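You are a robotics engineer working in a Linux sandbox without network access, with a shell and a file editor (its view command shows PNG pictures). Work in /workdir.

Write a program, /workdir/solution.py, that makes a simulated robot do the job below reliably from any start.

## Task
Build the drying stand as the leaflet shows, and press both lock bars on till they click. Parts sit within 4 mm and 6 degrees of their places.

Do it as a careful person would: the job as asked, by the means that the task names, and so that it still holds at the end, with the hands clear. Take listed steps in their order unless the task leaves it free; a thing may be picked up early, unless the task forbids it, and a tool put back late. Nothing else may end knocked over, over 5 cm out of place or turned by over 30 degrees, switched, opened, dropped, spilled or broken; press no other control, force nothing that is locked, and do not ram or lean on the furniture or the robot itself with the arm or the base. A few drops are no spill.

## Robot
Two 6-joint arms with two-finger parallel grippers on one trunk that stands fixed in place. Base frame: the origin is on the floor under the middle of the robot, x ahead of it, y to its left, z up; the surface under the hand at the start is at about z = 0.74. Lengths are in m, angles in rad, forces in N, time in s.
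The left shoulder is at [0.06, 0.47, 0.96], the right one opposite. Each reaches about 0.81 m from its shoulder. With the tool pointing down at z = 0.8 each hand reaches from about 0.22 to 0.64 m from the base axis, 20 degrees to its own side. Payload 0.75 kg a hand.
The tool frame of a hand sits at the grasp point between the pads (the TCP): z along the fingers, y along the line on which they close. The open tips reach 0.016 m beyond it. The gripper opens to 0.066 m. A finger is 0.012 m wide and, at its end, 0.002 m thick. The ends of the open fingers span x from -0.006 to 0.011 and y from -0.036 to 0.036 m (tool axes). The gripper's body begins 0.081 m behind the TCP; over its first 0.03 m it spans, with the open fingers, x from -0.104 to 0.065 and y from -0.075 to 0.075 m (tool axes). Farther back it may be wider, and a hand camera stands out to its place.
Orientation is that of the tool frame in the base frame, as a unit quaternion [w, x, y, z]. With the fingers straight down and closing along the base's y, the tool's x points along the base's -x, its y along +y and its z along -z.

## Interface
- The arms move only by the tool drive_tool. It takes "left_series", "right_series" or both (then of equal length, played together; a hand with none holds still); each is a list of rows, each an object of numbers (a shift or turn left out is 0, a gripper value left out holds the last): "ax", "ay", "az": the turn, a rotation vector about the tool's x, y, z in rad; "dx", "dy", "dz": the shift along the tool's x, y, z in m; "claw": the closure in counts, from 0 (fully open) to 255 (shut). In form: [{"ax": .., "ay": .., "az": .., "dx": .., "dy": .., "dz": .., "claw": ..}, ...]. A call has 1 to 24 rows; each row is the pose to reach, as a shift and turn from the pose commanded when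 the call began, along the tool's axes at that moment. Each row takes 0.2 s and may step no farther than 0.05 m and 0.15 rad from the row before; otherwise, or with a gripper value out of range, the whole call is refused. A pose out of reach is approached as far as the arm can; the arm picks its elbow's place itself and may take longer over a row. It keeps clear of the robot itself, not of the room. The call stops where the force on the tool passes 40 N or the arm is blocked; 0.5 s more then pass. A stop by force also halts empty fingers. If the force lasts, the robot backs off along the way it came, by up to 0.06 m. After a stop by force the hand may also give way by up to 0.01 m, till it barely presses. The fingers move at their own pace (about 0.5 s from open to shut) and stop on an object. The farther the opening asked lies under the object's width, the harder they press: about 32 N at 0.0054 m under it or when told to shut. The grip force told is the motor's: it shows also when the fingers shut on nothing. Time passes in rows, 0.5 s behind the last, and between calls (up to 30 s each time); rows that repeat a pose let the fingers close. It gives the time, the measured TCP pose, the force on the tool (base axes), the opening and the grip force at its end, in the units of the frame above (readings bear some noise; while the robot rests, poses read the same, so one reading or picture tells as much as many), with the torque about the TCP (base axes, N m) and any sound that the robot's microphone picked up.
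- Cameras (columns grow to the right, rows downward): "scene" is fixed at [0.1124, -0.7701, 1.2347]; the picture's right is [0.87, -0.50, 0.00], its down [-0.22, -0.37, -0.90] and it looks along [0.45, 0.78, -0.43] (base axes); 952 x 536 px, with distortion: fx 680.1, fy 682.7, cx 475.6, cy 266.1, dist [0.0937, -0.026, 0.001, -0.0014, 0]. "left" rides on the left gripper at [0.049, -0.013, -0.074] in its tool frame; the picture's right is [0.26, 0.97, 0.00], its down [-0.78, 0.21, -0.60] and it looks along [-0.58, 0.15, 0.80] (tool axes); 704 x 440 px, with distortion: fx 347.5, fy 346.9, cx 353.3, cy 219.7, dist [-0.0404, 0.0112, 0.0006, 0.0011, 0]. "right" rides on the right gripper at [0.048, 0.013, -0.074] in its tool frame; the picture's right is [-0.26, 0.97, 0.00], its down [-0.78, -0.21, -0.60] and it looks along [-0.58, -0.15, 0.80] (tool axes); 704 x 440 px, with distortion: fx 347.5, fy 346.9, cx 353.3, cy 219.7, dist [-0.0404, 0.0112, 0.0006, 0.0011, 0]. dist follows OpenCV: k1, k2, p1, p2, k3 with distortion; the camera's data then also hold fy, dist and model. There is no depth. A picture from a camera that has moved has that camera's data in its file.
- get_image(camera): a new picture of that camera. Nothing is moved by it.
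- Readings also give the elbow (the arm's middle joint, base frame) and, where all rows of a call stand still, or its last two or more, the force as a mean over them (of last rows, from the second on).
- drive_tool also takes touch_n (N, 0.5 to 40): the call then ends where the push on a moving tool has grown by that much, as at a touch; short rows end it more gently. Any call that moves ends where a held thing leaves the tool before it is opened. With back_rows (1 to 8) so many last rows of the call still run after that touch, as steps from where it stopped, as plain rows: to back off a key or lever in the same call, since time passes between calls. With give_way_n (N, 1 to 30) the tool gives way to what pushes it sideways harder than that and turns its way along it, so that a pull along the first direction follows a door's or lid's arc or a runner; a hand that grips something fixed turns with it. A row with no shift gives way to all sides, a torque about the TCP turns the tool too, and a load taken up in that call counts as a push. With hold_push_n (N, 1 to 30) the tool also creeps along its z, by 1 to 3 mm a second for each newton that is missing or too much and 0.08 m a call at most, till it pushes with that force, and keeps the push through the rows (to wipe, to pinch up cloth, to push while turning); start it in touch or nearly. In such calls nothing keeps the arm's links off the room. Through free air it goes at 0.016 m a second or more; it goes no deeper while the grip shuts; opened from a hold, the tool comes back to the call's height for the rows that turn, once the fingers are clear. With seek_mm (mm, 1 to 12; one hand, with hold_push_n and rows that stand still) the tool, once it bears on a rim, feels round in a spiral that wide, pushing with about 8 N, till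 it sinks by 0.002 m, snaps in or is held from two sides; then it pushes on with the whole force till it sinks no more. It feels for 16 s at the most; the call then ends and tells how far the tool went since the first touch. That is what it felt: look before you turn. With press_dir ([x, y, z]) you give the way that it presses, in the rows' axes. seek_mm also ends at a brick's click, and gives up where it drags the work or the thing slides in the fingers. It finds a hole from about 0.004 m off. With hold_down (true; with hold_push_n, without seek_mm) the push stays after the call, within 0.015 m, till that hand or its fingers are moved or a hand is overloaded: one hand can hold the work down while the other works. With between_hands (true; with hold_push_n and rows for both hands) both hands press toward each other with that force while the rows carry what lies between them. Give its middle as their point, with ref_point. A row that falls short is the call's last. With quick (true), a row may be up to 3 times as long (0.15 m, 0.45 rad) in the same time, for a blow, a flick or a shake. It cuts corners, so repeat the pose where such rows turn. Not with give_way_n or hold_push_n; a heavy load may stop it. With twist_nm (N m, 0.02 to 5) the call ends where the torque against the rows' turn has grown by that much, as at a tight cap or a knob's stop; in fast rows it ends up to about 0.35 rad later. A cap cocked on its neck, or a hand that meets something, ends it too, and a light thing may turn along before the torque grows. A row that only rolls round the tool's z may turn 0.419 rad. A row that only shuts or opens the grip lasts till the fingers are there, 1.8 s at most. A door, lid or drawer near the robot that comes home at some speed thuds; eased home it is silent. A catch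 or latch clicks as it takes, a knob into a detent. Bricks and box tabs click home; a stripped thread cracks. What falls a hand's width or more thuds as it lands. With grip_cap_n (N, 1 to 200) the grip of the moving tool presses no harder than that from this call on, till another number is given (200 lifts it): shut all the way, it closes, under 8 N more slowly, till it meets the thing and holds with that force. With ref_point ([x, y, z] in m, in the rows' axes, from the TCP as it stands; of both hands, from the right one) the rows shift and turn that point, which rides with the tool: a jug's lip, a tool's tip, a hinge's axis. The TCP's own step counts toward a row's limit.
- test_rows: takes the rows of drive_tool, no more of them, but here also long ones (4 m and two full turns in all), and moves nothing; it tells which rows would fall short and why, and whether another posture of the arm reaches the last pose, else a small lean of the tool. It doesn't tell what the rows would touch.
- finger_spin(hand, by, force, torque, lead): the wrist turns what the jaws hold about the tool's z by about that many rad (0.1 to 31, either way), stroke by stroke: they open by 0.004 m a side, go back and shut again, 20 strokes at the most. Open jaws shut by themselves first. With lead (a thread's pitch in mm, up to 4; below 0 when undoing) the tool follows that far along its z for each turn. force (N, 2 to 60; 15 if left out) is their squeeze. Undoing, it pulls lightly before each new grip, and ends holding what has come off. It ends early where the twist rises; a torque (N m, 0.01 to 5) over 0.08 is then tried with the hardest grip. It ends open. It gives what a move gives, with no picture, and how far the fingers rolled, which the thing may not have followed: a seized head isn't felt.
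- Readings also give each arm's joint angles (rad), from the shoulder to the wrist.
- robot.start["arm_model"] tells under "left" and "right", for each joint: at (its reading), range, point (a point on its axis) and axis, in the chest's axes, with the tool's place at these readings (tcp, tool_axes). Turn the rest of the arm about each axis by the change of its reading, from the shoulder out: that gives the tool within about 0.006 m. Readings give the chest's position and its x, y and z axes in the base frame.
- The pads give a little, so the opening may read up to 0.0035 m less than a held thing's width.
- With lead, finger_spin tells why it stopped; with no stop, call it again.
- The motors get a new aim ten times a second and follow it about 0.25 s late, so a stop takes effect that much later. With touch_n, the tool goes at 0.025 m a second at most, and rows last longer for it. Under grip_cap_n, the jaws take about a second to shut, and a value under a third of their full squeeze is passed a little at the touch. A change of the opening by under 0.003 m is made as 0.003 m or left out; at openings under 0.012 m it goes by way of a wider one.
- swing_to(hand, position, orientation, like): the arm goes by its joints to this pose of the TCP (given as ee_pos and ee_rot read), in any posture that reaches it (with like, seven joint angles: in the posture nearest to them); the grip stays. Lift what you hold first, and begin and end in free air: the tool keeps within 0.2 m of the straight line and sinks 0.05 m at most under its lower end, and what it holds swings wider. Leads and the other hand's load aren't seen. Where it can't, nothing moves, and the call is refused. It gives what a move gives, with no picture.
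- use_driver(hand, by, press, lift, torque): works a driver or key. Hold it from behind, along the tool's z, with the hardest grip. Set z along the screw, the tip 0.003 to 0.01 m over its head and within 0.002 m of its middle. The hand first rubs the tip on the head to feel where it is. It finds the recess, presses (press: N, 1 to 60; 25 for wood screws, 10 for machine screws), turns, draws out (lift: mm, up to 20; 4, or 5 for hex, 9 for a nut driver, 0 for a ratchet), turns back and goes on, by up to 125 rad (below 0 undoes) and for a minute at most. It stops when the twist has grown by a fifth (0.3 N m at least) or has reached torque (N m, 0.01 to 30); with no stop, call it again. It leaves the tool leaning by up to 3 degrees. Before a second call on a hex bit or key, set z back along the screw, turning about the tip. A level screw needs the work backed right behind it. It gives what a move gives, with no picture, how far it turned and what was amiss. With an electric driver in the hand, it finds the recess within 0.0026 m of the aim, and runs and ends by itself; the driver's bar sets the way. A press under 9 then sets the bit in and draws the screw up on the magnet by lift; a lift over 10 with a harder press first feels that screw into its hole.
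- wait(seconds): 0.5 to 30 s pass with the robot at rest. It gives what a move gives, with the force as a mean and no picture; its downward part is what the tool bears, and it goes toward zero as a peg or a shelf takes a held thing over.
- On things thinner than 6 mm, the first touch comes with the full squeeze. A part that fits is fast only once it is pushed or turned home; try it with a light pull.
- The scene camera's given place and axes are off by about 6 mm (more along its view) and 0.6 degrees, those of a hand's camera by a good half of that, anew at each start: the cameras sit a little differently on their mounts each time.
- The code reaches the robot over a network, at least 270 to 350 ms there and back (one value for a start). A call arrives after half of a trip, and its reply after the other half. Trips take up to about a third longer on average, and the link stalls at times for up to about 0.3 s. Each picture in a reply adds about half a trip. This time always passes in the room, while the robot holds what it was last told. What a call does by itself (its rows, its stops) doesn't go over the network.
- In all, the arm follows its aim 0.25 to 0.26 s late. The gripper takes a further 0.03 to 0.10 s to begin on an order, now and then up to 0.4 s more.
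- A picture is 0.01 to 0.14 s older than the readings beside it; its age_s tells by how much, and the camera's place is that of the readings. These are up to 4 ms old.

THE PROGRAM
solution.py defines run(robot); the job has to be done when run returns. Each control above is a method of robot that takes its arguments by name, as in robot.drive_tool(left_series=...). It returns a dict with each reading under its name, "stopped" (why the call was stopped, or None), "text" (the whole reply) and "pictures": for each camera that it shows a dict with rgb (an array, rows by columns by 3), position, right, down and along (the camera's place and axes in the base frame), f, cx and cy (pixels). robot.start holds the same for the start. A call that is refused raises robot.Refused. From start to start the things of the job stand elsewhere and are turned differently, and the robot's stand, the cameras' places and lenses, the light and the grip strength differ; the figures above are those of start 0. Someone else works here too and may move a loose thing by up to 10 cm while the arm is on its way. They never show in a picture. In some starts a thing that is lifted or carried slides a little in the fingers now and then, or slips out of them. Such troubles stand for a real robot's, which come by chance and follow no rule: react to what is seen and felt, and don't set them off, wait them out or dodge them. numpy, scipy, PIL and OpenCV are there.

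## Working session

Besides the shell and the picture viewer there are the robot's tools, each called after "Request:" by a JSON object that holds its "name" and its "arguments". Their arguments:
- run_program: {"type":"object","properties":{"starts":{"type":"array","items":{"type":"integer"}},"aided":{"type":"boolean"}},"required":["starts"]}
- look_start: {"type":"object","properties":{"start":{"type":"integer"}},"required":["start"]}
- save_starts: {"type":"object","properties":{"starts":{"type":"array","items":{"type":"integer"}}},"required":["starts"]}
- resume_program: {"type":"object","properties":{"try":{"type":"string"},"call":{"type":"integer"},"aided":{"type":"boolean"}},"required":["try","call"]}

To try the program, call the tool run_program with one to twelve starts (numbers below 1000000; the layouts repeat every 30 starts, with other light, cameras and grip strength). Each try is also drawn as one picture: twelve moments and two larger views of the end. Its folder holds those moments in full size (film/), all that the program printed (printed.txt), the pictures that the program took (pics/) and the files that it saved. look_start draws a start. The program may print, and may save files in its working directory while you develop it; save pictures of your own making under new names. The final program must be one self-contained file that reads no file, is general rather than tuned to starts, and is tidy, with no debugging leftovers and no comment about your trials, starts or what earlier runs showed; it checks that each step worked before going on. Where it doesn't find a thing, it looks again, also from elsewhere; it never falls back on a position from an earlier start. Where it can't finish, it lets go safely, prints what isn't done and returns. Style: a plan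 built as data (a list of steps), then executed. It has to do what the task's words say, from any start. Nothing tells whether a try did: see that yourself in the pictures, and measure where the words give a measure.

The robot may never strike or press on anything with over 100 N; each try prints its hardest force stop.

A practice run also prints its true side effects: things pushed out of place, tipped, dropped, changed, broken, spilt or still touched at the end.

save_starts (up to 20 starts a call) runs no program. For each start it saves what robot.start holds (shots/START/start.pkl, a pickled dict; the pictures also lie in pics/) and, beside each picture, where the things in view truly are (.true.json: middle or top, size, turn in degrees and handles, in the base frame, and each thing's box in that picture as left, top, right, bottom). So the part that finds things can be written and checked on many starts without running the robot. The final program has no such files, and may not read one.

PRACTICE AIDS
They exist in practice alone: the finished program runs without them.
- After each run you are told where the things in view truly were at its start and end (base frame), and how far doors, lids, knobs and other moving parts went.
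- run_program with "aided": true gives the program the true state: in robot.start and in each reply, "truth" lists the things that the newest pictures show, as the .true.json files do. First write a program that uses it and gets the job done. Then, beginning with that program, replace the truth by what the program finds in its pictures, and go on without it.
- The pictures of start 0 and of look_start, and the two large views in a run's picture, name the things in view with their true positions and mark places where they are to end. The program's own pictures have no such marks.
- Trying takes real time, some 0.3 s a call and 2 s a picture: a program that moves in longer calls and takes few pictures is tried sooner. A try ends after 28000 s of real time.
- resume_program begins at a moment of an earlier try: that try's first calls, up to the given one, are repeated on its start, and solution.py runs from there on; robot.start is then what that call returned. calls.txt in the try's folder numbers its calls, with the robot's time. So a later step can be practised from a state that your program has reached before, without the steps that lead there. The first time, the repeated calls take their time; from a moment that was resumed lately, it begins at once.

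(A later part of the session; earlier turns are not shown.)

```bash
cd /workdir/dev && cat src/i_plan.py
```

```text
# --------------------------------------------------------------------------
# Planning: which hand takes which part how, and where the base should stand
# --------------------------------------------------------------------------

HALF_TURNS = turn("z", degrees(0, 180))
APPROACH = 70 * MM
LAST_STRETCH = 5 * MM
HOVER = 30 * MM
HEADROOM = 50 * MM
WORST_COST = 15.0
RELAY_COST = 2.5
TOW_COST = 0.9
HITCH_X = 113.3


class Grip:
    """The ways to pinch one kind of part: poses of the hand in the part's axes.

    Lengths are given in mm and angles in degrees, for the part as it lies.
    Twins are the turns that leave the part looking the same. With a roll, the
    hand comes from aside, and the pads square the part as they close.
    """

    def __init__(self, kind, width, opening, height, places, yaws, tilts, twins=HALF_TURNS, rolls=(0,)):
        self.width, self.opening, self.height = width * MM, opening * MM, height * MM
        self.kind, self.yaws, self.twins, self.roll_costs = kind, yaws, twins, np.abs(rolls)[:, None, None] / 6
        pivot = invert(LYING[kind]) @ shift(z=2 * self.height)
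        self.rolls = pivot @ shift(z=(width / 2 + 2) * MM * np.abs(np.sin(degrees(rolls)))) @ turn("x", degrees(rolls)) @ invert(pivot)
        self.hands, self.costs = self.pinches(places, tilts, IDENTITY)

    def pinches(self, places, tilts, sides):
        tips = products(shift(np.array(places) * MM, 0, self.height), turn("z", degrees(self.yaws)),
                        shift(z=5 * MM * np.abs(np.sin(degrees(tilts)))) @ turn("y", degrees(tilts)))
        hands = products(sides, invert(LYING[self.kind]) @ tips @ DOWN @ invert(TIP))
        return hands, np.resize(np.abs(tips[:, 0, 3] - places[0] * MM), len(hands)) / (100 * MM) + self.roll_costs

    def varied(self, places, tilts, sides=IDENTITY):
        """The same grip at other places and tilts, and from other sides of the part."""
        grip = copy.copy(self)
        grip.hands, grip.costs = self.pinches(places, tilts, sides)
        return grip

    def around(self, poses):
        """Poses of the hand, by pose of the part, twin and pinch."""
        return np.reshape(poses, (-1, 1, 1, 4, 4)) @ (self.twins[:, None] @ self.hands)


GRIPS = {
    "base": Grip("base", 14, 21.5, 12, [HITCH_X], [90, -90], [-35, -18, 0, 18, 35]),
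    "tray": Grip("tray", 10, 26, 9, [0], [0], [-35, -25, -12, 0, 12, 25, 35]),
    "upright": Grip("upright", 44, 56, 2, [-3], [0, 180], [-35, -27, -15, 0, 15, 30, 40]),
    "rail": Grip("rail", 10, 20, 3, [0, 40, -40, 65, -65], [0], [-35, -20, 0, 20, 35],
                 products(HALF_TURNS, turn("x", degrees(0, 10, -10, 20, -20, 32, -32, 44, -44)))),
    "bar": Grip("bar", 16, 26, 2, [0, 20, -20], [0], [-38, -28, -15, 0, 15, 28, 38], rolls=(0, 12, -12, 21, -21)),
}
# Pinches that are good enough to bring a fallen part to a better spot.
RESCUE_GRIPS = {
    "tray": GRIPS["tray"].varied([0], range(-48, 49, 12)),
    "upright": GRIPS["upright"].varied([-3, -30, -60], range(-60, 61, 15)),
    "rail": GRIPS["rail"].varied([0, 35, -35, 65, -65, 90, -90], range(-68, 69, 17)),
    "bar": GRIPS["bar"].varied([0, 20, -20, 40, -40, 56, -56], range(-60, 61, 15), BAR_ROLLS),
}

# How far above their seats the parts first meet the stand.
ENTRY = {"tray": RECESS_DEPTH, "upright": SLOT_DEPTH, "rail": UPRIGHT_TOP - NOTCH_Z, "bar": PEG_HEIGHT}
# The points of each part that have to find their way in.
LEADS = {"tray": lift(rectangle(*TRAY[:2]), 0), "upright": lift(rectangle(UPRIGHT_THICK, STEM_WIDTH), 0),
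         "rail": lift(rectangle(2 * SLOT_X, 0), 0), "bar": lift(rectangle(0, 2 * PEG_Y), 0)}

# A part's way in a hand to a goal, which is either the seat with that number or a spot to lay it down at.
Transfer = collections.namedtuple("Transfer", "cost arm part pinch goal seat roll", defaults=[None] * 5 + [IDENTITY])
IMPOSSIBLE = Transfer(np.inf)


def cheapest(moves):
    return min(moves, key=lambda move: move.cost, default=IMPOSSIBLE)


def awkwardness(hands):
    """What speaks against a hand's being turned like this."""
    lean = np.arccos(np.clip(-hands[..., 2, 2], -1, 1))
    return np.where(lean < 95 * DEG, 0.5 * lean ** 2 + 2 * hands[..., 2, 1] ** 2 - 0.15 * hands[..., 2, 0], np.inf)


def reach(arm, hands):
    """How hard it is for an arm to have its hand at and above these poses."""
    costs = []
    for poses in batches(hands.reshape(-1, 4, 4)):
        (joints, strain), (raised, raised_strain) = arm.solve(poses), arm.solve(shift(z=HEADROOM) @ poses)
        smooth = np.abs(raised - joints).max(-1) < 0.6
        costs.append(np.where(smooth, np.maximum(strain, 0.5 * raised_strain) + awkwardness(poses), np.inf))
    return np.concatenate(costs).reshape(hands.shape[:-2])


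def rough_reach(arm, bases, hands):
    """The same by the arm's stretch and the trunk alone, by pose of the base and pose of the hand in the base's axes."""
    shoulders, poses = apply(invert(bases), [arm.shoulder])[:, 0], hands.reshape(-1, 4, 4)
    spans = [cdist(shoulders, (poses @ shift(z=-WRIST_TO_TCP))[:, :3, 3] + rise * UP) for rise in (0, HEADROOM)]
    costs = np.maximum(stretch(spans[0]), 0.5 * stretch(spans[1])) + awkwardness(poses)
    points, (front, _, top) = apply(poses, arm.hand.shape.probes), TRUNK.shape.solids[0].max(0) + 12 * MM
    low = points[..., 2] < top - BOARD_Z
    for index in np.flatnonzero(low.any(1)):
        costs[apply(bases, points[index, low[index]])[..., 0].min(1) < front, index] = np.inf
    return costs.reshape(-1, *hands.shape[:-2])


def tow_paths():
    """Paths of the base, in its own axes, as one end is drawn along a straight line and the other trails."""
    hitch, wheelbase = HITCH_X * MM, HITCH_X * MM + BASE[0] / 2
    courses, lengths = degrees(np.arange(-180, 180, 18))[:, None], np.arange(15) * 14 * MM
    skews = 2 * np.arctan(np.tan(-courses / 2) * np.exp(-lengths / wheelbase))
    paths = shift(hitch) @ turn("z", courses) @ shift(lengths) @ turn("z", skews) @ shift(-hitch)
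    return HALF_TURNS[:, None, None] @ paths @ HALF_TURNS[:, None, None]


class Yard:
    """Where a series of tows can bring the base, past the other things on the board."""

    PATHS = tow_paths()
    CORNERS = lift(rectangle(*BASE[:2]), 0)
    OUTLINE = np.concatenate([*(along(*side, 15 * MM) for side in zip(CORNERS, np.roll(CORNERS, 1, 0))),
                              0.98 * CORNERS, lift(rectangle(BASE[0] + 12 * MM, 12 * MM), 0)])

    def __init__(self, world, others):
        self.world, grip = world, GRIPS["base"]
        self.fine, self.coarse = (world.grid(cell, (0.3, 0.33)) for cell in (3 * MM, 20 * MM))
        points = self.fine.reshape(-1, 3) + 9 * MM * UP
        gaps = [other.shape.distance(apply(invert(other.pose), points)) for other in [TRUNK, world.cradles, *others]]
        self.rooms = np.min(gaps, 0).reshape(self.fine.shape[:2])
        hitches = products(shift(*self.coarse.reshape(-1, 3).T), turn("z", degrees(np.arange(0, 180, 15))), shift(-HITCH_X * MM))
        efforts = [reach(arm, hitches[:, None] @ grip.hands).min(1) for arm in world.arms.values()]
        self.efforts = np.min(efforts, 0).reshape(*self.coarse.shape[:2], -1)

    @staticmethod
    def cells(grid, points):
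        cells = ((points - grid[0, 0])[..., :2] / (grid[1, 0, 0] - grid[0, 0, 0])).round().astype(int)
        return tuple(np.moveaxis(np.clip(cells, 0, np.array(grid.shape[:2]) - 1), -1, 0))

    def room(self, poses):
        """The gap to other things, and the overhang."""
        gaps = [self.rooms[self.cells(self.fine, apply(batch, self.OUTLINE))].min(-1) for batch in batches(poses)]
        return np.concatenate(gaps), self.world.overhang(apply(poses, self.CORNERS)).max(-1)

    def effort(self, poses, ends):
        hitches = poses[:, :3, 3] + poses[:, :3, 0] * HITCH_X * MM * (1 - 2 * ends[:, None])
        headings = (np.arctan2(poses[:, 1, 0], poses[:, 0, 0]) / (15 * DEG)).round().astype(int) % 12
        return self.efforts[(*self.cells(self.coarse, hitches), headings)]

    def tows(self, starts):
        """All tows from some poses, as columns: last pose, cost, and indices of start, end, course and length."""
        least, most = self.room(self.world.base.pose[None])
        ways, columns = np.indices((len(starts), *self.PATHS.shape[:2])).reshape(3, -1).T, []
        efforts = self.effort(starts[ways[:, 0]], ways[:, 1])
        for length in range(1, self.PATHS.shape[2]):
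            poses = starts[ways[:, 0]] @ self.PATHS[ways[:, 1], ways[:, 2], length]
            (rooms, overhangs), efforts = self.room(poses), np.maximum(efforts, self.effort(poses, ways[:, 1]))
            free = (rooms > min(6 * MM, least - 2 * MM)) & (overhangs < max(20 * MM, most + 5 * MM)) & (efforts < 6)
            ways, efforts = ways[free], efforts[free]
            columns.append((poses[free], TOW_COST + 0.3 * efforts + 0.02 * length, np.c_[ways, np.full(len(ways), length)]))
        return [np.concatenate(column) for column in zip(*columns)]

    def explore(self, starts, costs):
        """The poses that lie within a few tows of some poses, their costs, and from which of these they are reached."""
        poses, origins, fresh = starts, np.arange(len(starts)), np.arange(len(starts))
        for _ in range(3):
            reached, extra, ways = self.tows(poses[fresh])
            count, before = len(poses), fresh[ways[:, 0]]
            poses, costs, origins = np.r_[poses, reached], np.r_[costs, costs[before] + extra], np.r_[origins, origins[before]]
            order = np.argsort(costs)
            kept = order[np.unique((slot_places(poses[order]) / (20 * MM)).round() @ 100.0 ** np.arange(4), return_index=True)[1]]
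            poses, costs, origins, fresh = poses[kept], costs[kept], origins[kept], np.flatnonzero(kept >= count)
        rooms, overhangs = self.room(poses)
        return poses, costs + np.interp(rooms, [6 * MM, 30 * MM], [2.5, 0]) + np.interp(overhangs, [0, 20 * MM, 40 * MM], [0, 1, 5]), origins


def slot_places(bases):
    return apply(bases, SLOTS[:, :3, 3])[..., :2].reshape(-1, 4)


class Planner:
    """Plans for the parts as they lie or, in a rehearsal, for stand-ins of them."""

    def __init__(self, world, stand_ins=None):
        self.world, self.stand_ins = world, stand_ins
        self.arms = list(world.arms.values())

    def parts(self, *without):
        parts = self.stand_ins or [part for part in self.world.parts if part.found and not part.holder]
        return [part for part in parts if part not in without]

    def scenery(self, *without):
        """All that is in the way, with the lost parts of the stand where they were last."""
        world = self.world
        unseen = [part for part in world.lost(*KIT) if world.base in (part, part.parent)]
        return [TRUNK, world.surroundings, world.board, world.cradles, *unseen, *self.parts(*without)]

    def after(self, move):
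        """A planner for the time after a move, and the stand-in of the part that was moved."""
        stand_in = Body(move.part.shape, move.goal, move.part.kind)
        return Planner(self.world, [*self.parts(move.part), stand_in]), stand_in

    def viewpoint(self, arm, points, distances, elevations, bodies=(), shunned=(), side=np.zeros(3)):
        """The cost and the joint angles of the best view of some points for a hand's
        camera, past these bodies, away from the shunned poses and toward a side."""
        joints, costs = viewpoints(arm, points.mean(0), distances, elevations)
        hand, here, lens = arm.hand.pose, arm.camera.pose, self.world.lenses[arm]
        cameras = arm.poses(joints, arm.gap)[2] @ arm.camera.local
        fingers = [Body(finger.shape, hand @ shift(y=sign * WIDEST_GAP / 2)) for finger, sign in zip(arm.fingers, (1, -1))]
        seen = apply(here @ invert(cameras), points).reshape(-1, 3)
        shown = (lens.holds(lens.project(seen)[0], 25) & ~hidden(seen, here[:3, 3], fingers)).reshape(-1, len(points))
        eyes = cameras[:, :3, 3]
        costs = costs + 0.15 * np.linalg.norm(joints - arm.joints, axis=1) + 4 * np.linalg.norm(eyes - points.mean(0), axis=1)
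        costs -= 6 * unit(eyes - points.mean(0)) @ side
        for camera in shunned:
            costs += np.interp(np.linalg.norm(eyes - camera[:3, 3], axis=1), [0.05, 0.15], [2, 0])
            costs += np.interp(cameras[:, :3, 0] @ camera[:3, 0], [0.3, 1], [0, 1])
        chosen = np.argsort(costs - 6 * shown.mean(1))[:800]
        space = Space(arm, [*self.scenery(), *bodies], WIDEST_GAP)
        chosen = chosen[space.clearance(joints[chosen], 30 * MM) >= 30 * MM][:60]
        views = [(costs[index] - 6 * (shown[index] & ~hidden(points, eyes[index], space.obstacles)).mean(), joints[index])
                 for index in chosen]
        return min(views, key=lambda view: view[0], default=(np.inf, None))

    @staticmethod
    def approachable(arm, grip, hands, costs, obstacles, short=0.0, leeway=0.0, enough=40):
        """The costs, made infinite but for the cheapest poses that the open hand can get to, or that far short of.
        The leeway is taken off the margins."""
        flat, poses = costs.ravel(), hands.reshape(-1, 4, 4)
        order, free = np.argsort(flat)[:np.isfinite(flat).sum()], np.full(flat.shape, np.inf)
        space = Space(arm, obstacles, grip.opening)
        while len(order) and np.isfinite(free).sum() < enough:
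            chosen, order = order[:150], order[150:]
            for back, margin in [(short, 0.0), (APPROACH / 2, 4 * MM), (APPROACH, 5 * MM)]:
                joints, strain = arm.solve(poses[chosen] @ shift(z=-back))
                chosen = chosen[np.isfinite(strain) & (space.clearance(joints, margin) >= margin - leeway)]
            free[chosen] = flat[chosen]
        return free.reshape(costs.shape)

    def picks(self, arm, grip, part):
        """The cost of picking a part up, by roll, twin and pinch."""
        hands = grip.around(part.pose @ grip.rolls)
        costs = reach(arm, hands) + grip.costs
        for miss in self.world.misses:
            costs += np.interp(np.abs(apply(hands - miss, [(0, 0, 0), (0.02, 0, -0.05)])).max((-1, -2)), [10 * MM, 40 * MM], [1, 0])
        return self.approachable(arm, grip, hands, costs, self.scenery(part), LAST_STRETCH, enough=40 + len(grip.hands))

    def places(self, arm, grip, goals, obstacles, extra=0.0):
        """The cost of putting a part down, by goal, twin and pinch."""
        hands = grip.around(goals)
        return self.approachable(arm, grip, hands, reach(arm, hands) + extra, obstacles)

    def transfers(self, parts, targets, grips=GRIPS):
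        """For each target (goals, their costs and further obstacles) the best
        way to bring one of the parts to one of its goals."""
        grip, best = grips[parts[0].kind], [IMPOSSIBLE] * len(targets)
        for arm in self.arms:
            picks = np.array([self.picks(arm, grip, part) for part in parts])
            for index, (goals, goal_costs, obstacles) in enumerate(targets):
                totals = self.places(arm, grip, goals, self.scenery(*parts) + obstacles,
                                     picks.min((0, 1, 2)) + np.reshape(goal_costs, (-1, 1, 1)))
                if totals.min(initial=np.inf) < best[index].cost:
                    goal, _, pinch = np.unravel_index(totals.argmin(), totals.shape)
                    part, roll, twin = np.unravel_index(picks[..., pinch].argmin(), picks.shape[:3])
                    best[index] = Transfer(totals.min(), arm, parts[part], grip.hands[pinch], goals[goal],
                                           roll=grip.rolls[roll] @ grip.twins[twin])
        return best

    def spots(self, part, room, most=None):
        """Poses at which a part could rest on the board with some room around it, and what speaks against each.
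        A fallen bar may also stand on its end, where it can be pinched from all its sides."""
        xs, ys = (np.arange(-size / 2, size / 2, 25 * MM) for size in BOARD[:2])
        rests = [LYING[part.kind], *([BAR_ON_END] if part.kind == "bar" and part.astray else [])]
        turns = 360 if part.kind == "upright" or len(rests) > 1 else 180
        poses = products(shift(xs), shift(y=ys), turn("z", degrees(np.arange(0, turns, 15))), rests)
        corners = np.abs(apply(poses, part.shape.vertices))
        poses = poses[(corners[..., :2] + 0.12 * corners[..., 2:] < BOARD[:2] / 2).all((1, 2))]
        poses, rooms = self.world.board.pose @ poses, np.full(len(poses), np.inf)
        for other in [self.world.cradles, *self.parts(part)]:
            rooms = np.minimum(rooms, separation(part.shape, poses, other))
            poses, rooms = poses[rooms > room], rooms[rooms > room]
        chosen = np.argsort(thinning_rank(len(poses)))[:most]
        return poses[chosen], (np.interp(rooms, np.array([6, 12, 30]) * MM, [2, 0.6, 0]) + 15 * (poses[:, 2, 3] - BOARD_Z))[chosen]

    def relay(self, part, goal):
        """The best way to put a part down where a new pinch can bring it to a goal."""
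        grip, obstacles = GRIPS[part.kind], self.scenery(part)
        spots, costs = self.spots(part, 12 * MM, 100 if part.kind == "rail" else None)
        hands, onward = grip.around(spots), np.full(len(spots), np.inf)
        for arm in self.arms:
            totals = reach(arm, hands) + self.places(arm, grip, goal, obstacles)[0].min(0)
            totals[totals > totals.min((1, 2), keepdims=True)] = np.inf
            totals = self.approachable(arm, grip, hands, totals, obstacles, enough=len(spots) if part.astray else 600)
            onward = np.minimum(onward, totals.min((1, 2)))
        chosen = np.flatnonzero(onward < np.inf)[:800 if part.astray else None]
        target = spots[chosen], (costs + onward)[chosen] + RELAY_COST / 2, []
        return self.transfers([part], [target], RESCUE_GRIPS if part.astray else GRIPS)[0]

    def direct(self, parts, seats, index):
        return self.transfers(parts, [(seats[[index]], 0.0, [])])[0]._replace(seat=index)

    def fill(self, parts, seats, index):
        """The best way to bring one of the parts to a seat: directly, or by laying it down first."""
        move = self.direct(parts, seats, index)
        return cheapest([move, *(self.relay(part, seats[index]) for part in parts[:2] if move.cost > RELAY_COST)])

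    def next_move(self, parts, seats, seated):
        """The next move toward filling the seats with the parts, where some seats (by number) hold a part already.
        The seat that would be the hardest to fill last is taken first."""
        if parts[0].kind == "upright":
            return self.upright_moves(parts, seats, seated)[0]
        free = [index for index in range(len(seats)) if index not in seated]
        rest = [[Body(parts[0].shape, seats[other]) for other in free if other != index] for index in free]
        moves = self.transfers(parts, [(seats[[index]], 0.0, bodies) for index, bodies in zip(free * 2, [[]] * len(free) + rest)])
        choice = np.minimum([move.cost for move in moves], WORST_COST).reshape(2, -1).sum(0).argmax()
        return self.fill(parts, seats, free[choice]) if moves[choice].cost > RELAY_COST else moves[choice]._replace(seat=free[choice])

    def upright_moves(self, parts, seats, seated):
        """The first move of the easiest way to stand the uprights up, and the cost of them all.
        An upright may stand in one slot for a while, to go on to the other from there."""
        best, bound = IMPOSSIBLE, np.inf
        for part, index in itertools.product(parts, {0, 1} - set(seated)):
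            move = self.fill([part], seats, index) if bound > 1.5 * RELAY_COST else self.direct([part], seats, index)
            total = move.cost
            if total < bound and len(parts) > 1:
                planner, standing = self.after(move._replace(goal=seats[index]))
                rest = planner.upright_moves([other for other in parts if other is not part], seats, {index: standing})[1]
                total += min(rest, 2 * WORST_COST)
            if total < bound:
                best, bound = move, total
        for index, standing in seated.items():
            move = self.direct([standing], seats, 1 - index) if bound > 1.5 * RELAY_COST else IMPOSSIBLE
            if move.cost + 1 < bound:
                total = move.cost + 1 + self.after(move)[0].fill(parts, seats, index).cost
                if total < bound:
                    best, bound = move, total
        return best, bound

    def rehearse(self, base, kind):
        """The cost of fitting the parts of one kind with the base at a pose and all earlier kinds fitted."""
        earlier = list(SEATS)[:list(SEATS).index(kind)]
        stand = [Body(SHAPES["base"], base), *(Body(SHAPES[each], base @ seat) for each in earlier for seat in SEATS[each])]
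        planner = Planner(self.world, stand + [part for part in self.parts() if part.kind not in ["base", *earlier]])
        loose, seats, seated, total = [part for part in self.parts() if part.kind == kind], base @ SEATS[kind], {}, 0.0
        if kind == "upright" and loose:
            return min(planner.upright_moves(loose, seats, seated)[1], 4 * WORST_COST)
        for _ in range(2 * len(loose)):
            move = planner.next_move(loose, seats, seated) if loose else IMPOSSIBLE
            if move.cost == np.inf:
                break
            planner, stand_in = planner.after(move)
            total += move.cost
            loose.remove(move.part)
            if move.seat is None:
                loose.insert(0, stand_in)
            else:
                seated[move.seat] = stand_in
        return total + 2 * WORST_COST * len(loose)

    def estimate(self, bases, kind):
        """The same by reach alone, for many poses of the base."""
        parts, grip = [part.pose for part in self.parts() if part.kind == kind], GRIPS[kind]
        if not parts:
            return np.zeros(len(bases))
        picks = np.array([reach(arm, grip.around(parts)).min(1) + grip.costs[0] for arm in self.arms])[:, :, None, None]
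        totals, orders = [], list(itertools.permutations(range(len(SEATS[kind])), len(parts)))
        for batch in batches(bases, 300):
            places = np.array([rough_reach(arm, batch, grip.around(SEATS[kind])).min(2) for arm in self.arms])[:, None]
            direct = (picks + places).min((0, -1))
            passed_on = np.minimum(direct.min(-1, keepdims=True), 3 * RELAY_COST) if kind == "upright" else RELAY_COST
            table = np.minimum(direct, (np.minimum(picks.min(-1), passed_on) + places.min(-1)).min(0) + RELAY_COST)
            totals.append(np.min([table[range(len(parts)), :, order].sum(0) for order in orders], 0))
        return np.minimum(np.concatenate(totals), 2 * WORST_COST * len(parts))

    def tow(self, end, course, length, fitted):
        """The best hold for a tow, with the base's path as the move's goal."""
        base, grip = self.world.base, GRIPS["base"]
        path, pinches = base.pose @ Yard.PATHS[end, course, :length + 1], grip.twins[end] @ grip.hands
        moves = [Transfer(cost, arm, base, pinch, path)
                 for arm in self.arms for cost, pinch in zip(reach(arm, path[:, None] @ pinches).max(0), pinches) if cost < np.inf]
        for move in sorted(moves, key=lambda move: move.cost):
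            joints = move.arm.solve(path @ move.pinch)[0]
            if np.abs(np.diff(joints, axis=0)).max() < 1 and Space(move.arm, self.scenery(*fitted), grip.opening).allows(joints, 2 * MM):
                return move
        return IMPOSSIBLE

    def base_move(self, kinds, intended=None):
        """The first of some tows that make fitting these kinds of parts easier by more than they cost,
        and the pose that they lead to. A pose that was intended before is favoured."""
        base, best = self.world.base, (None, None)
        fitted = [part for part in self.parts() if base in (part, part.parent)]
        bound = sum(self.rehearse(base.pose, kind) for kind in kinds) - 2.0
        if bound < TOW_COST:
            return best
        yard = Yard(self.world, self.parts(*fitted))
        firsts, costs, ways = yard.tows(base.pose[None])
        moves = [self.tow(*way[1:], fitted) for way in ways]
        possible = [index for index, move in enumerate(moves) if move.cost < np.inf]
        if not possible:
            return best
        spots, costs, origins = yard.explore(firsts[possible], costs[possible])
        estimates = {kind: self.estimate(spots, kind) for kind in kinds}
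        hopes, places = sum(estimates.values()) + costs, slot_places(spots)
        for tried in range(40):
            favoured = intended is not None and tried < 2
            index = (hopes + np.abs(places - slot_places(intended)).max(1) / (8 * MM) if favoured else hopes).argmin()
            if hopes.min() + 0.3 * tried >= bound:
                break
            total = hopes[index] - 1.5 * favoured
            for kind in sorted(kinds, key=["tray", "bar", "upright", "rail"].index):
                if total < bound:
                    total += self.rehearse(spots[index], kind) - estimates[kind][index]
            if total < bound:
                best, bound = (moves[possible[origins[index]]]._replace(cost=total), spots[index]), total
            letdown = np.clip(total - hopes[index], 0, 10)
            hopes += np.interp(np.abs(places - places[index]).max(1), [25 * MM, 70 * MM], [0.3 * letdown, 0], left=np.inf)
        return best
```

```bash
cd /workdir/dev && cat src/j_hands.py
```

```text
# --------------------------------------------------------------------------
# Handling: looking, picking up, sliding, lowering and letting go
# --------------------------------------------------------------------------

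# Patches to search, in the board's axes: middle (x, y) and half size (x, y).
SEARCH_AREAS = [(0, -0.17, 0.19, 0.11), (-0.02, 0, 0.16, 0.14), (-0.02, 0.21, 0.16, 0.11), (0.1, 0, 0.14, 0.14),
                (-0.12, 0.1, 0.1, 0.15), (-0.12, -0.1, 0.1, 0.15), (0, 0.3, 0.18, 0.06), (0.15, -0.15, 0.1, 0.15),
                (0.15, 0.15, 0.1, 0.15)]
# Where a part is lowered, one try after the other, while it lands on the rim of its seat.
PROBES = shift(*np.array([(0, 0), (0, 0), (0, 0), (2, 0), (-2, 0), (0, 2), (0, 0), (0, -2), (3.5, 0), (-3.5, 0)]).T * MM)


def patch(x, y, half_x, half_y):
    return np.array([(x + i * half_x, y + j * half_y, 30 * MM) for i in np.linspace(-1, 1, 6) for j in np.linspace(-1, 1, 6)])


def misfit(shape, pose, goal):
    """How far a shape's points lie from where they belong, at the most."""
    return np.linalg.norm(apply(pose, shape.vertices) - apply(goal, shape.vertices), axis=1).max()


class Hands:
    def __init__(self, robot):
        self.world = World()
        self.rig = Rig(robot, self.world)
        self.planner = Planner(self.world)
        self.arms = list(self.world.arms.values())
        self.pictures_taken = collections.Counter()
        self.views = collections.defaultdict(list)
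        for arm in self.arms:
            self.rig.anchor(arm)

    def other(self, arm):
        return self.arms[arm is self.arms[0]]

    def held(self, arm):
        return next((part for part in self.world.parts if part.holder is arm), None)

    def bodies(self, arm, joints):
        """An arm's bodies and its load, at these joint angles."""
        poses, part = arm.poses(joints, arm.gap), self.held(arm)
        load = [Body(part.shape, poses[2] @ part.local)] if part else []
        return [Body(body.shape, pose) for body, pose in zip(arm.bodies, poses)] + load

    def space(self, arm, gap, scenery=True):
        part, other = self.held(arm), self.other(arm)
        obstacles = self.bodies(other, other.joints) + (self.planner.scenery() if scenery else [])
        return Space(arm, obstacles, gap, part and Body(part.shape, part.local))

    def moved(self, arm, stop=None):
        """Checks after a move that the load is still held and that the arm was not stopped."""
        part = self.held(arm)
        if part and arm.gap < GRIPS[part.kind].width - 5 * MM:
            self.world.drop(part)
            raise Trouble(f"the {part.kind} is not between the fingers")
        if stop:
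            raise Trouble(f"the {arm.name} arm was {stop}")

    def travel(self, arm, joints, gap=None, then=()):
        """Takes an arm to joint angles, first parking the other if that is in the way there or of what then follows."""
        widest = max(arm.gap, gap or 0.0)
        path = None
        if self.space(arm, widest, scenery=False).allows(np.array([joints, *then]), TRAVEL_CLEARANCE):
            path = self.space(arm, widest).route(arm.joints, joints)
        if path is None and joints is not PARKED:
            self.park(self.other(arm))
            path = self.space(arm, widest).route(arm.joints, joints)
        if path is None:
            raise Trouble(f"the {arm.name} arm has no free way")
        self.moved(arm, self.rig.follow(arm, path, gap))

    def park(self, arm):
        if np.abs(arm.joints - PARKED).max() > 0.05:
            self.travel(arm, PARKED)

    def glide(self, arm, pose, **options):
        self.moved(arm, self.rig.glide(arm, pose, **options))

    def look(self, *arms, focus=None):
        """Takes a picture with each of these hands and updates the belief."""
        pictures = [self.rig.photograph(arm) for arm in arms]
        for arm, picture in zip(arms, pictures):
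            self.pictures_taken[arm] += 1
            if self.pictures_taken[arm] <= 3 and not self.held(arm):
                self.world.aim_camera(arm, picture)
        return pictures, self.world.absorb(pictures, focus)

    def overlook(self, arms, points, distances, elevations, views, side=np.zeros(3)):
        """Brings the best placed of these free hands' cameras over some points, for a view that is added to earlier ones."""
        options = [(*self.planner.viewpoint(arm, points, distances, elevations, self.bodies(self.other(arm), PARKED), views, side), arm)
                   for arm in arms if not self.held(arm)]
        _, joints, arm = min(options, key=lambda option: option[0])
        if joints is None:
            raise Trouble("no camera can get a view")
        views.append(arm.poses(joints, arm.gap)[2] @ arm.camera.local)
        self.park(self.other(arm))
        self.travel(arm, joints, WIDEST_GAP)
        return arm

    def search(self, *kinds):
        """Looks from above till no thing of these kinds is lost: first where one was last, then all over."""
        world = self.world
        for _ in range(4):
            if world.lost("board"):
                points = apply(world.board.pose, patch(0, 0, 0.24, 0.33))
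                world.detect(self.look(self.overlook(self.arms, points, [0.45, 0.52], [62, 74, 85], self.views["board"]))[0][0])
        lasts = [apply(invert(world.board.pose), part.pose[:3, 3]) for part in world.lost(*kinds)]
        areas = 3 * [(*place[:2].round(2), 0.14, 0.14) for place in lasts if place[2] > -0.05]
        ballots = {kind: [] for kind in kinds if kind in SEATS}
        for count, area in enumerate(areas + SEARCH_AREAS, 1):
            if world.board.found and world.lost(*kinds):
                points = apply(world.board.pose, patch(*area))
                picture = self.look(self.overlook(self.arms, points, [0.28, 0.35, 0.42], [62, 74, 85], self.views[area]))[0][0]
                for kind in ballots:
                    if world.base.found and world.lost(kind):
                        world.triangulate(picture, kind, ballots[kind])
                strays = [part for part in world.lost(*kinds) if part.astray]
                if count >= 3 or not strays:
                    world.detect(picture)
                for part in strays:
                    if part.found:
                        self.verify(part, picture.camera.pose)
        if world.lost(*kinds):
            world.phantoms.clear()

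    def verify(self, part, first_view):
        """Looks at a part from a second side. It was a phantom unless it shows at the same place."""
        pose = part.pose
        arm = self.overlook(self.arms, part.landmarks(), [0.28, 0.35], [50, 62, 74], [first_view] * 2)
        verdict = Evidence(self.look(arm, focus=part)[1], part)
        if (verdict.count > 25 and not verdict.likely) or misfit(part.shape, part.pose, pose) > 10 * MM:
            self.world.refute(part, pose)

    def find_underside(self, bar):
        """Looks at a fallen bar from both sides, to learn which way its holes face."""
        for side in (1, -1):
            points = apply(bar.pose, [(side * 11 * MM, y, BAR[2] / 2) for y in np.linspace(-0.45, 0.45, 9) * BAR[1]])
            arm = self.overlook(self.arms, points, [0.18, 0.24, 0.3], [30, 42, 54], [], side * bar.pose[:3, 0])
            picture = self.look(arm, focus=bar)[0][0]
            for pose in bar.pose @ BAR_ROLLS if bar.found else []:
                if self.world.shows_holes(picture, pose):
                    bar.put(pose, spread(1.5, 1))
                    return

    def watch(self, arm, points, bodies, shunned=()):
        """Brings a free hand's camera close to some points, if it can get there."""
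        _, joints = self.planner.viewpoint(arm, points, [0.16, 0.21, 0.27, 0.35], [25, 38, 52], bodies, shunned)
        if joints is not None:
            path = self.space(arm, WIDEST_GAP).route(arm.joints, joints)
            if path is not None:
                self.moved(arm, self.rig.follow(arm, path, WIDEST_GAP))

    def grasp(self, move):
        """Closes a hand on a part, looking twice on the way in. The pinch counts as a miss till it holds."""
        arm, part, grip = move.arm, move.part, GRIPS[move.part.kind]
        planned, offset = part.pose, move.roll @ move.pinch
        above, at = arm.solve(planned @ offset @ shift(z=[-APPROACH, 0]))[0]
        roomy = Space(arm, self.planner.scenery(), WIDEST_GAP).allows(above, 12 * MM)
        if not roomy:
            self.rig.grip(arm, grip.opening)
        self.world.misses.append(planned @ offset)
        self.travel(arm, above, WIDEST_GAP if roomy else None, [at])
        part.unsettle(1.5, 0.7)
        for back, stride in [(22 * MM, 8 * MM), (LAST_STRETCH, 5 * MM)]:
            verdict = Evidence(self.look(arm, focus=part)[1], part)
            if verdict.count > 25 and not verdict.likely:
                self.world.refute(part, planned)
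            if not part.found or misfit(part.shape, part.pose, planned) > 15 * MM:
                raise Trouble(f"the {part.kind} is not where it was")
            self.approach(arm, part, offset @ shift(z=-back), 6 * MM, stride=stride, gap=grip.opening)
        self.approach(arm, part, offset, 1.8 * MM, gap=grip.width + 4 * MM)
        self.rig.grip(arm, 0.0)
        part.put(part.pose @ move.roll)
        part.pinch(arm, move.pinch)
        self.moved(arm)
        self.world.misses.clear()

    def approach(self, arm, part, offset, tolerance, **options):
        """Glides to a pose in a part's axes, a second time if the first falls short."""
        for _ in range(2):
            self.glide(arm, part.pose @ offset, **options)
            if apart(arm.hand.pose, part.pose @ offset)[0] < tolerance:
                return
        if apart(arm.hand.pose, part.pose @ offset)[0] > tolerance + 4 * MM:
            part.unsettle(5, 3)
            raise Trouble(f"the fingers did not get down beside the {part.kind}")

    def pick(self, move):
        rise = 14 * MM + (ENTRY[move.part.kind] if move.part.parent else 0.0)
        self.grasp(move)
        self.glide(move.arm, shift(z=rise) @ move.arm.hand.pose, stride=5 * MM)
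        self.back_off(move.arm, 50 * MM)

    def back_off(self, arm, distance=APPROACH):
        """Draws a hand back from the work, along the fingers or upward, whichever has more room."""
        hand, steps = arm.hand.pose, np.linspace(0.25, 1, 4) * distance
        ways = [hand @ shift(z=-steps), shift(z=steps / 2) @ hand @ shift(z=-steps / 2), shift(z=steps) @ hand]
        rooms = []
        for way in ways:
            joints, strain = arm.solve(way)
            rooms.append(self.space(arm, arm.gap).clearance(joints, 2 * MM).sum() - np.isinf(strain).sum())
        self.glide(arm, ways[np.argmax(rooms)][-1], stride=10 * MM)

    def open_fingers(self, arm, gap):
        self.rig.follow(arm, [arm.joints])
        self.rig.grip(arm, gap)

    def tow(self, move):
        """Pinches the base's end wall, raises that end a little and draws the base along a path."""
        arm, base = move.arm, move.part
        self.park(self.other(arm))
        self.grasp(move)
        path = base.pose @ invert(move.goal[0]) @ move.goal
        halfway = [between(first, last, share) for first, last in zip(path, path[1:]) for share in (0, 0.5)]
        joints = arm.solve(shift(z=4 * MM) @ np.array([*halfway, path[-1]]) @ invert(base.local))[0]
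        stop, aim = self.rig.follow(arm, joints), joints[-1].copy()
        # The soft waist trails far behind when it drags a load.
        for _ in range(2):
            lag = joints[-1, 0] - arm.joints[0]
            if not stop and abs(lag) > 0.006:
                aim[0] += np.clip(lag, -0.04, 0.04)
                stop = self.rig.follow(arm, [aim])
        stop = stop or self.rig.glide(arm, shift(z=-3 * MM) @ arm.hand.pose)
        reached = base.pose
        self.open_fingers(arm, GRIPS["base"].opening + 2 * MM)
        base.lay(shift(*reached[:2, 3], self.world.board.pose[2, 3]) @ turn("z", heading(reached)), 10, 5)
        self.world.board.unsettle(1, 0.3)
        self.back_off(arm)
        self.moved(arm, stop)

    def placing(self, arm, goals, goal_costs=0.0):
        """The goal, and the twin of it, that a hand can best bring its load to."""
        part = self.held(arm)
        grip = GRIPS[part.kind]
        hands = np.reshape(goals, (-1, 1, 4, 4)) @ grip.twins @ invert(part.local)
        costs = reach(arm, hands) + np.reshape(goal_costs, (-1, 1))
        costs = self.planner.approachable(arm, grip, shift(z=2 * MM) @ hands, costs, self.planner.scenery(), leeway=3 * MM)
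        if not np.isfinite(costs).any():
            raise Trouble(f"the {part.kind} can't be put down as it is held")
        goal, twin = np.unravel_index(costs.argmin(), costs.shape)
        return np.reshape(goals, (-1, 4, 4))[goal], grip.twins[twin]

    def lay_down(self, arm, goals, goal_costs=0.0):
        """Puts what a hand holds down at the best of some spots."""
        part = self.held(arm)
        goal, twin = self.placing(arm, goals, goal_costs)
        above, at = arm.solve(shift(z=[HOVER + 10 * MM, 0]) @ goal @ twin @ invert(part.local))[0]
        self.travel(arm, above, then=[at])
        part.unsettle(2, 1.5)
        self.look(arm)
        self.glide(arm, goal @ twin @ invert(part.local), stride=5 * MM)
        self.open_fingers(arm, GRIPS[part.kind].opening)
        part.lay(goal, 4, 3)
        self.back_off(arm)
        self.look(arm, focus=part)

    def put_aside(self, arm):
        """Lays what a hand holds wherever there is room."""
        self.glide(arm, shift(z=HOVER) @ arm.hand.pose)
        self.search("base")
        self.lay_down(arm, *self.planner.spots(self.held(arm), 6 * MM))

    def set_down(self, arm):
        """Lowers what a hand holds onto whatever is right under it, and lets go."""
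        part, poses = self.held(arm), shift(z=-np.arange(0, 0.4, 2 * MM)) @ arm.hand.pose
        joints, strain = arm.solve(poses)
        free = np.isfinite(strain) & (self.space(arm, arm.gap).clearance(joints, 1 * MM) >= 0)
        self.rig.glide(arm, poses[max(np.argmin(free) - 1, 0)], stride=5 * MM)
        self.open_fingers(arm, GRIPS[part.kind].opening)
        self.world.drop(part)
        self.back_off(arm)

    def unload(self, arm):
        """Empties a hand: onto a free spot or, where that fails twice, right where it is."""
        for way in (self.put_aside, self.put_aside, self.set_down):
            try:
                if self.held(arm):
                    way(arm)
            except Trouble as trouble:
                print(f"empty the {arm.name} hand: {trouble}")

    def insert(self, arm, seat):
        """Lowers what a hand holds into a seat of the stand, watched by both cameras, and lets go."""
        part, base, watcher = self.held(arm), self.world.base, self.other(arm)
        entry, twin, aim = ENTRY[part.kind], self.placing(arm, base.pose @ seat)[1], seat

        def hand(height):
            return shift(z=height) @ base.pose @ aim @ twin @ invert(part.local)

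        def miss():
            offsets = apply(part.pose @ invert(twin), LEADS[part.kind]) - apply(base.pose @ aim, LEADS[part.kind])
            return np.linalg.norm(offsets[:, :2], axis=1).max(), offsets[:, 2].max()

        def look():
            self.look(arm, watcher)
            if not base.found:
                raise Trouble("the base is not where it was")

        above, at, behind = arm.solve(hand([entry + HOVER, 0, 0]) @ shift(z=[0, 0, -APPROACH]))[0]
        self.travel(arm, above, then=[at])
        points = part.shape.probes[part.shape.probes[:, 2] < 60 * MM]
        points = apply(shift(z=entry + 5 * MM) @ base.pose @ seat, points[::1 + len(points) // 30])
        bodies = [body for joints in (above, at, behind) for body in self.bodies(arm, joints)]
        self.watch(watcher, points, bodies)
        part.unsettle(2, 1.5)
        look()
        self.glide(arm, hand(entry + 8 * MM))
        for attempt, aim in enumerate(PROBES @ seat):
            if attempt % 4 == 2:
                self.watch(watcher, points, bodies, [arm.camera.pose, watcher.camera.pose])
                part.unsettle(2, 1.5)
            part.unsettle(0.3, 0.2)
            look()
            for _ in range(4):
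                self.glide(arm, hand(entry + 2.5 * MM), stride=4 * MM)
                if miss()[0] < 0.7 * MM:
                    break
            self.glide(arm, hand(max(entry - 6 * MM, -1 * MM)), stride=4 * MM)
            part.unsettle(0.5, 0.5)
            base.unsettle(0.3, 0.1)
            look()
            if miss()[1] < entry - 2.5 * MM:
                self.glide(arm, hand(0), stride=4 * MM, push=-5 * UP)
                if miss()[1] < max(entry / 2.5, 5 * MM):
                    break
            self.glide(arm, shift(z=5 * MM + max(entry - miss()[1], 0)) @ arm.hand.pose, stride=4 * MM)
        else:
            part.astray = True
            raise Trouble(f"the {part.kind} does not go in")
        if part.kind == "bar":
            self.press(arm)
        self.release(arm, twin)
        self.look(arm, watcher)

    def release(self, arm, twin):
        """Lets go of a part that sits on the stand."""
        part, base = self.held(arm), self.world.base
        self.open_fingers(arm, GRIPS[part.kind].opening)
        part.put(part.pose @ invert(twin), spread(1.5, 1.2))
        part.holder, part.astray = None, False
        part.attach(base)
        base.unsettle(1, 0.5)
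        self.back_off(arm)

    def slide(self, move):
        """Pinches a rail where it lies in its notches, and slides it to the middle of the stand."""
        arm, base = move.arm, self.world.base
        self.grasp(move)
        into = invert(base.pose)
        self.approach(arm, base, shift(-(into @ move.part.pose)[0, 3], 0, 1 * MM) @ into @ arm.hand.pose, 1 * MM, stride=2 * MM)
        self.release(arm, move.roll)

    def press(self, arm):
        """Pushes a held bar down, harder each time and against the hand's drift, till there is a click."""
        start = aim = arm.hand.pose
        for force in range(28, 90, 12):
            if self.rig.clicked or self.rig.follow(arm, [arm.solve(aim)[0]], push=-force * UP):
                return
            aim = shift(*0.7 * (start - arm.hand.pose)[:2, 3]) @ aim
```

```bash
cd /workdir/dev && cat v.py | head -120; cat evs.sh; cat inj.py
```

```text
"v.py RUN look-indices... [r = recompute absorb, d = also detect]"
from lib import *
_s=open('/workdir/dev/rec.py').read(); exec(_s[:_s.index('class Rec')]); exec(_s[_s.index('def rel('):_s.index('_look=Hands')])
def at(d,k,when='before'):
    L=d['looks'][k]; W=restore(World(),L[when]); P=[]; tp=[]
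    for i,n in enumerate(L['arms']):
        r=d['log'][L['call']+i][2]; a=W.arms[n]
        if when=='before': a.hand.loosen(spread(0.1,0.06))
        P.append(W.develop(a,r['pictures'][n])); tp+=r.get('truth',[])
    return W,P,tp
def over(W,P,scale=1):
    S=W.sight(P,W.known())
    for x in S: x.match(1.2)
    return [drawS(p,S,scale) for p in P]
if __name__=='__main__':
    ims=[]; A=sys.argv[1:]
    for a in A:
        if '_' in a: d=load(a.replace('_','_start'))
        if not a.isdigit(): continue
        W,P,tp=at(d,int(a),'before' if 'r' in A or 'd' in A else 'after')
        if 'r' in A or 'd' in A: W.absorb(P)
        if 'd' in A: W.detect(P[0])
        ims+=[bright(p.rgb,g=0.8) for p in P] if 'raw' in A else over(W,P)
    mont(ims,'m0.png',3 if len(ims)>4 else 2,0.85 if len(ims)>4 else 1)
ev () 
{ 
    awk -v a=$2 -v b=$3 '{c=substr($1,2)+0} c>=a&&c<=b' $1/events.txt | cut -c1-${4:-190}
}
_fo=Rig.follow
_inj={}
_P={'tray':0.5,'upright':0.4,'rail':0.35,'bar':0.35}
def _fi(self,arm,path,*a,**k):
    p=next((p for p in self.world.parts if p.holder is arm),None)
    g=_inj.setdefault('g',np.random.default_rng(abs(int(round(_R[0].start['left_ee_pos'][0]*1e4+_R[0].start['right_ee_pos'][1]*1e7)))))
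    if p and p.kind!='base' and p not in _inj and len(path)>8 and np.abs(path[0]-path[-1]).max()>0.3 and g.random()<_P[p.kind]:
        _inj[p]=1; n=max(4,int(len(path)*g.uniform(0.3,1.05)))
        _fo(self,arm,path[:n]); _R[0].note('INJECT %s %s'%(p.kind,(invert(self.world.base.pose)@p.pose)[:3,3].round(3))); print('inject',p.kind)
        self.grip(arm,GRIPS[p.kind].width+(0.02 if p.kind=='upright' else 0.004)); self.grip(arm,0.0); return None
    return _fo(self,arm,path,*a,**k)
Rig.follow=_fi
```

```bash
cd /workdir/dev && cat src/g_space.py; cat fall.py; . ./evs.sh; for s in 10 12 13; do echo == $s; grep -n -E "INJECT|TROUBLE|FOUND" ../runs/028_start$s/events.txt | cut -c1-170 | tail -n +12 | head -14; done
```

```text
# --------------------------------------------------------------------------
# Free space: clearances, routes and viewpoints
# --------------------------------------------------------------------------

PARKED = np.array([0.45, -0.25, 1.75, 0.0, 1.35, 0.45])
TRAVEL_CLEARANCE = 22 * MM
DETOURS = products(shift(z=[0, 0.05, 0.11, 0.19]), shift([0, 0.06, -0.06, 0, 0], [0, 0, 0, 0.06, -0.06]))
GAZES = turn("x", degrees(-18, -8, 6))


def separation(shape, poses, obstacle, limit=30 * MM):
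    """The gap between a shape at each of some poses and an obstacle, up to a limit."""
    other, slack = obstacle.shape, shape.margin + obstacle.shape.margin
    gaps, into = np.full(len(poses), limit), invert(obstacle.pose)
    near = np.flatnonzero(other.beside(apply(into, apply(poses, shape.middle[None])[:, 0]), shape.radius + slack + limit))
    if len(near):
        relative = into @ poses[near]
        for solid, points in [(other, apply(relative, shape.probes)), (shape, apply(invert(relative), other.probes))]:
            rows, columns = np.nonzero(solid.beside(points, slack + limit))
            np.minimum.at(gaps, near[rows], solid.distance(points[rows, columns]) - slack)
    return gaps


def joint_path(chain, start, end, stride=30 * MM):
    """Evenly spaced joint angles after the start, in steps that fit a row."""
    tools = chain.tool(np.linspace(start, end, 9))
    distance, angle = np.max([apart(*pair) for pair in zip(tools, tools[1:])], 0) * 8
    return np.linspace(start, end, int(max(distance / stride, angle / 0.11)) + 2)[1:]


class Space:
    """The room that one arm has, with what it carries (a shape and its pose in the hand)."""

    def __init__(self, arm, obstacles, gap, load=None):
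        self.arm, self.gap, self.load = arm, gap, load
        self.obstacles = [Body(obstacle.shape, obstacle.pose) for obstacle in obstacles]

    def gaps(self, joints, limit):
        """The gaps at each row of joint angles, for one pair of bodies after the other."""
        movers = list(zip([body.shape for body in self.arm.bodies], self.arm.poses(np.atleast_2d(joints), self.gap)))[1:]
        if self.load:
            movers.append((self.load.shape, movers[1][1] @ self.load.pose))
        for (shape, poses), obstacle in itertools.product(movers[::-1], self.obstacles):
            yield separation(shape, poses, obstacle, limit)
        # The robot guards its trunk by the readings, not by the true poses.
        yield separation(self.arm.hand.shape, self.arm.chain.tool(np.atleast_2d(joints)), TRUNK, limit)

    def clearance(self, joints, limit=TRAVEL_CLEARANCE):
        return np.min(list(self.gaps(joints, limit)), 0)

    def allows(self, joints, margin):
        return all((gaps >= margin).all() for gaps in self.gaps(joints, max(np.max(margin), 0.0)))

    def route(self, start, goal):
        """Joint angles along a free way, by places above both ends where needed; None without one."""
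        chain = self.arm.chain
        tools = chain.tool(np.array([start, goal]))
        at_ends = self.clearance([start, goal]) - 3 * MM

        def free_leg(first, last):
            leg = joint_path(chain, first, last)
            away = np.linalg.norm(chain.tool(leg)[:, None, :3, 3] - tools[:, :3, 3], axis=2)
            return self.allows(leg, np.minimum((at_ends + 0.1 * away).min(1), TRAVEL_CLEARANCE))

        def exits(joints, tool):
            vias, strain = chain.solve(products(DETOURS, tool, shift(z=[0, -50 * MM])))
            vias = vias[np.isfinite(strain) & (np.abs(vias - joints).max(1) < 1.2)]
            return [joints, *(via for via in [*vias[1:], PARKED] if free_leg(joints, via))]

        if free_leg(start, goal):
            return joint_path(chain, start, goal)
        ways = [np.array([start, *vias, goal]) for vias in itertools.product(exits(start, tools[0]), exits(goal, tools[1]))]
        ways.sort(key=lambda way: np.linalg.norm(np.diff(way, axis=0)[:, :3], axis=1).sum())
        for way in ways[:20] + ways[20::1 + len(ways) // 150] + [np.array([start, PARKED, PARKED, goal])]:
            if all(free_leg(way[leg], way[leg + 1]) for leg in (1, 0, 2)):
                return np.concatenate([joint_path(chain, *leg) for leg in zip(way, way[1:])])
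        return None


def viewpoints(arm, target, distances, elevations):
    """Joint angles at which the hand's camera faces a point, and their strain."""
    cameras = products(shift(*target), turn("z", degrees(np.arange(0, 360, 20))), turn("y", np.pi / 2 + degrees(elevations)),
                       shift(z=-np.array(distances)), turn("z", degrees(np.arange(0, 360, 30))), GAZES)
    joints, strain = arm.solve(cameras @ invert(arm.camera.local))
    return joints[strain < 1.5], strain[strain < 1.5]


"fall.py kind count runs...: can the planner recover parts that lie near the stand?"
from v import *
kind,count=sys.argv[1],int(sys.argv[2])
for run in sys.argv[3:]:
    d=load(run.replace('_','_start')); g=np.random.default_rng(int(run.split('_')[1]))
    for n in range(count):
        W=restore(World(),d['end']); PL=Planner(W); B=W.base.pose
        part=[p for p in W.parts if p.kind==kind][g.integers(KIT[kind])]
        if kind=='rail':
            for p in W.parts:
                if p.kind=='bar': p.found=False; p.parent=None
        seats=B@SEATS[kind]; idx=int(np.argmin([apart(s,part.pose)[0] for s in seats])); part.astray=True
        while True:
            r=g.integers(4) if kind=='bar' else 0
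            yaw=g.choice([0,np.pi/2])+g.normal(0,0.4); P=B@shift(g.uniform(-.22,.22),g.uniform(-.17,.17))@turn('z',yaw)@LYING[kind]@(BAR_ROLLS[r] if r else IDENTITY)
            if W.overhang(P[:3,3])>0: P=shift(z=-.006)@P
            part.lay(P,0,0)
            if min(separation(part.shape,P[None],o)[0] for o in [TRUNK,*PL.parts(part)])>0 and separation(part.shape,shift(z=.01)@P[None],W.surroundings)[0]>0: break
        out=[]; t0=time.process_time()
        for k in range(5):
            m=PL.fill([part],seats,idx)
            if m.cost==np.inf: out.append('FAIL'); break
            out.append('%s%.1f%s'%(m.arm.name[0],m.cost,'' if m.seat is not None else '^' if m.goal[2,3]>BOARD_Z+.04 else '>'))
            if m.seat is not None: break
            part.lay(m.goal,0,0)
        L=invert(B)@P
        print(run,'at',P[:2,3].round(2),'base',(L[:2,3]*1e3).round(),'yaw %.0f roll %d gap %.0f'%(np.degrees(yaw),r,1e3*separation(part.shape,P[None],W.base)[0]),*out,'%.0fs'%(time.process_time()-t0),flush=True)
== 10
137:c238 L67 t870   FOUND tri upright[48. 96. 41.][-9.  9.]
143:c251 L72 t926   FOUND tri upright[ 52. 101.  45.][-8.  6.]
156:c287 L84 t1091   FOUND tri upright[48. 96. 39.][-8.  8.]
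165:c309 L92 t1201   FOUND det upright[82. 74.  6.][-0.  0.]
191:c352 L104 t1362   FOUND det upright[ 44. 114.   6.][-0.  0.]
229:c429 L123 t1639   FOUND det upright[ 56. 103.   6.][-0.  0.]
233:c439 L126 t1676   FOUND tri upright[47. 97. 39.][-8.  9.]
250:c486 L142 t1898   FOUND det upright[ 41. 119.   6.][-0.  0.]
254:c497 L145 t1943   FOUND det upright[70. 87.  6.][-0.  0.]
257:c505 L147 t1977   FOUND tri upright[ 47. 100.  36.][-8.  9.]
261:c515 L150 t2013   FOUND tri upright[49. 98. 36.][-8. 10.]
266:c527 L154 t2059   FOUND tri upright[47. 97. 38.][-8.  8.]
279:c565 L166 t2227   FOUND tri upright[47. 98. 39.][-9.  9.]
285:c578 L171 t2281   FOUND tri upright[52. 87. 14.][ 6. 20.]
== 12
180:c291 L85 t1017   FOUND tri upright[  91. -158.   15.][ 4. 16.]
186:c301 L90 t1061   FOUND tri upright[  92. -159.   12.][ 5. 16.]
199:c332 L102 t1200   FOUND tri upright[  91. -159.   17.][ 4. 17.]
209:c353 L111 t1300   FOUND tri upright[  90. -159.   19.][ 3. 16.]
217:c372 L118 t1384   FOUND tri upright[  92. -159.   12.][ 6. 17.]
230:c410 L130 t1556   FOUND tri upright[  90. -159.   10.][ 7. 17.]
235:c421 L134 t1596   FOUND tri upright[  91. -159.   14.][ 5. 17.]
== 13
310:c405 L96 t974   FOUND det rail[253.  57.   2.][ 0. -0.]
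315:c414 L100 t1004   FOUND det rail[252.  57.   2.][ 0. -0.]
320:c423 L104 t1035   FOUND det rail[ -5. -38. 155.][-0. -0.]
326:c436 L109 t1090   FOUND det rail[254.  57.   2.][0. 0.]
331:c448 L113 t1140   FOUND det rail[252.  57.   2.][ 0. -0.]
336:c458 L117 t1175   FOUND det rail[252.  57.   2.][-0. -0.]
341:c467 L121 t1206   FOUND det rail[253.  57.   2.][-0.  0.]
346:c478 L125 t1249   FOUND det rail[253.  57.   2.][ 0. -0.]
351:c486 L129 t1273   FOUND det rail[252.  57.   2.][ 0. -0.]
356:c496 L133 t1310   FOUND det rail[253.  58.   2.][0. 0.]
```

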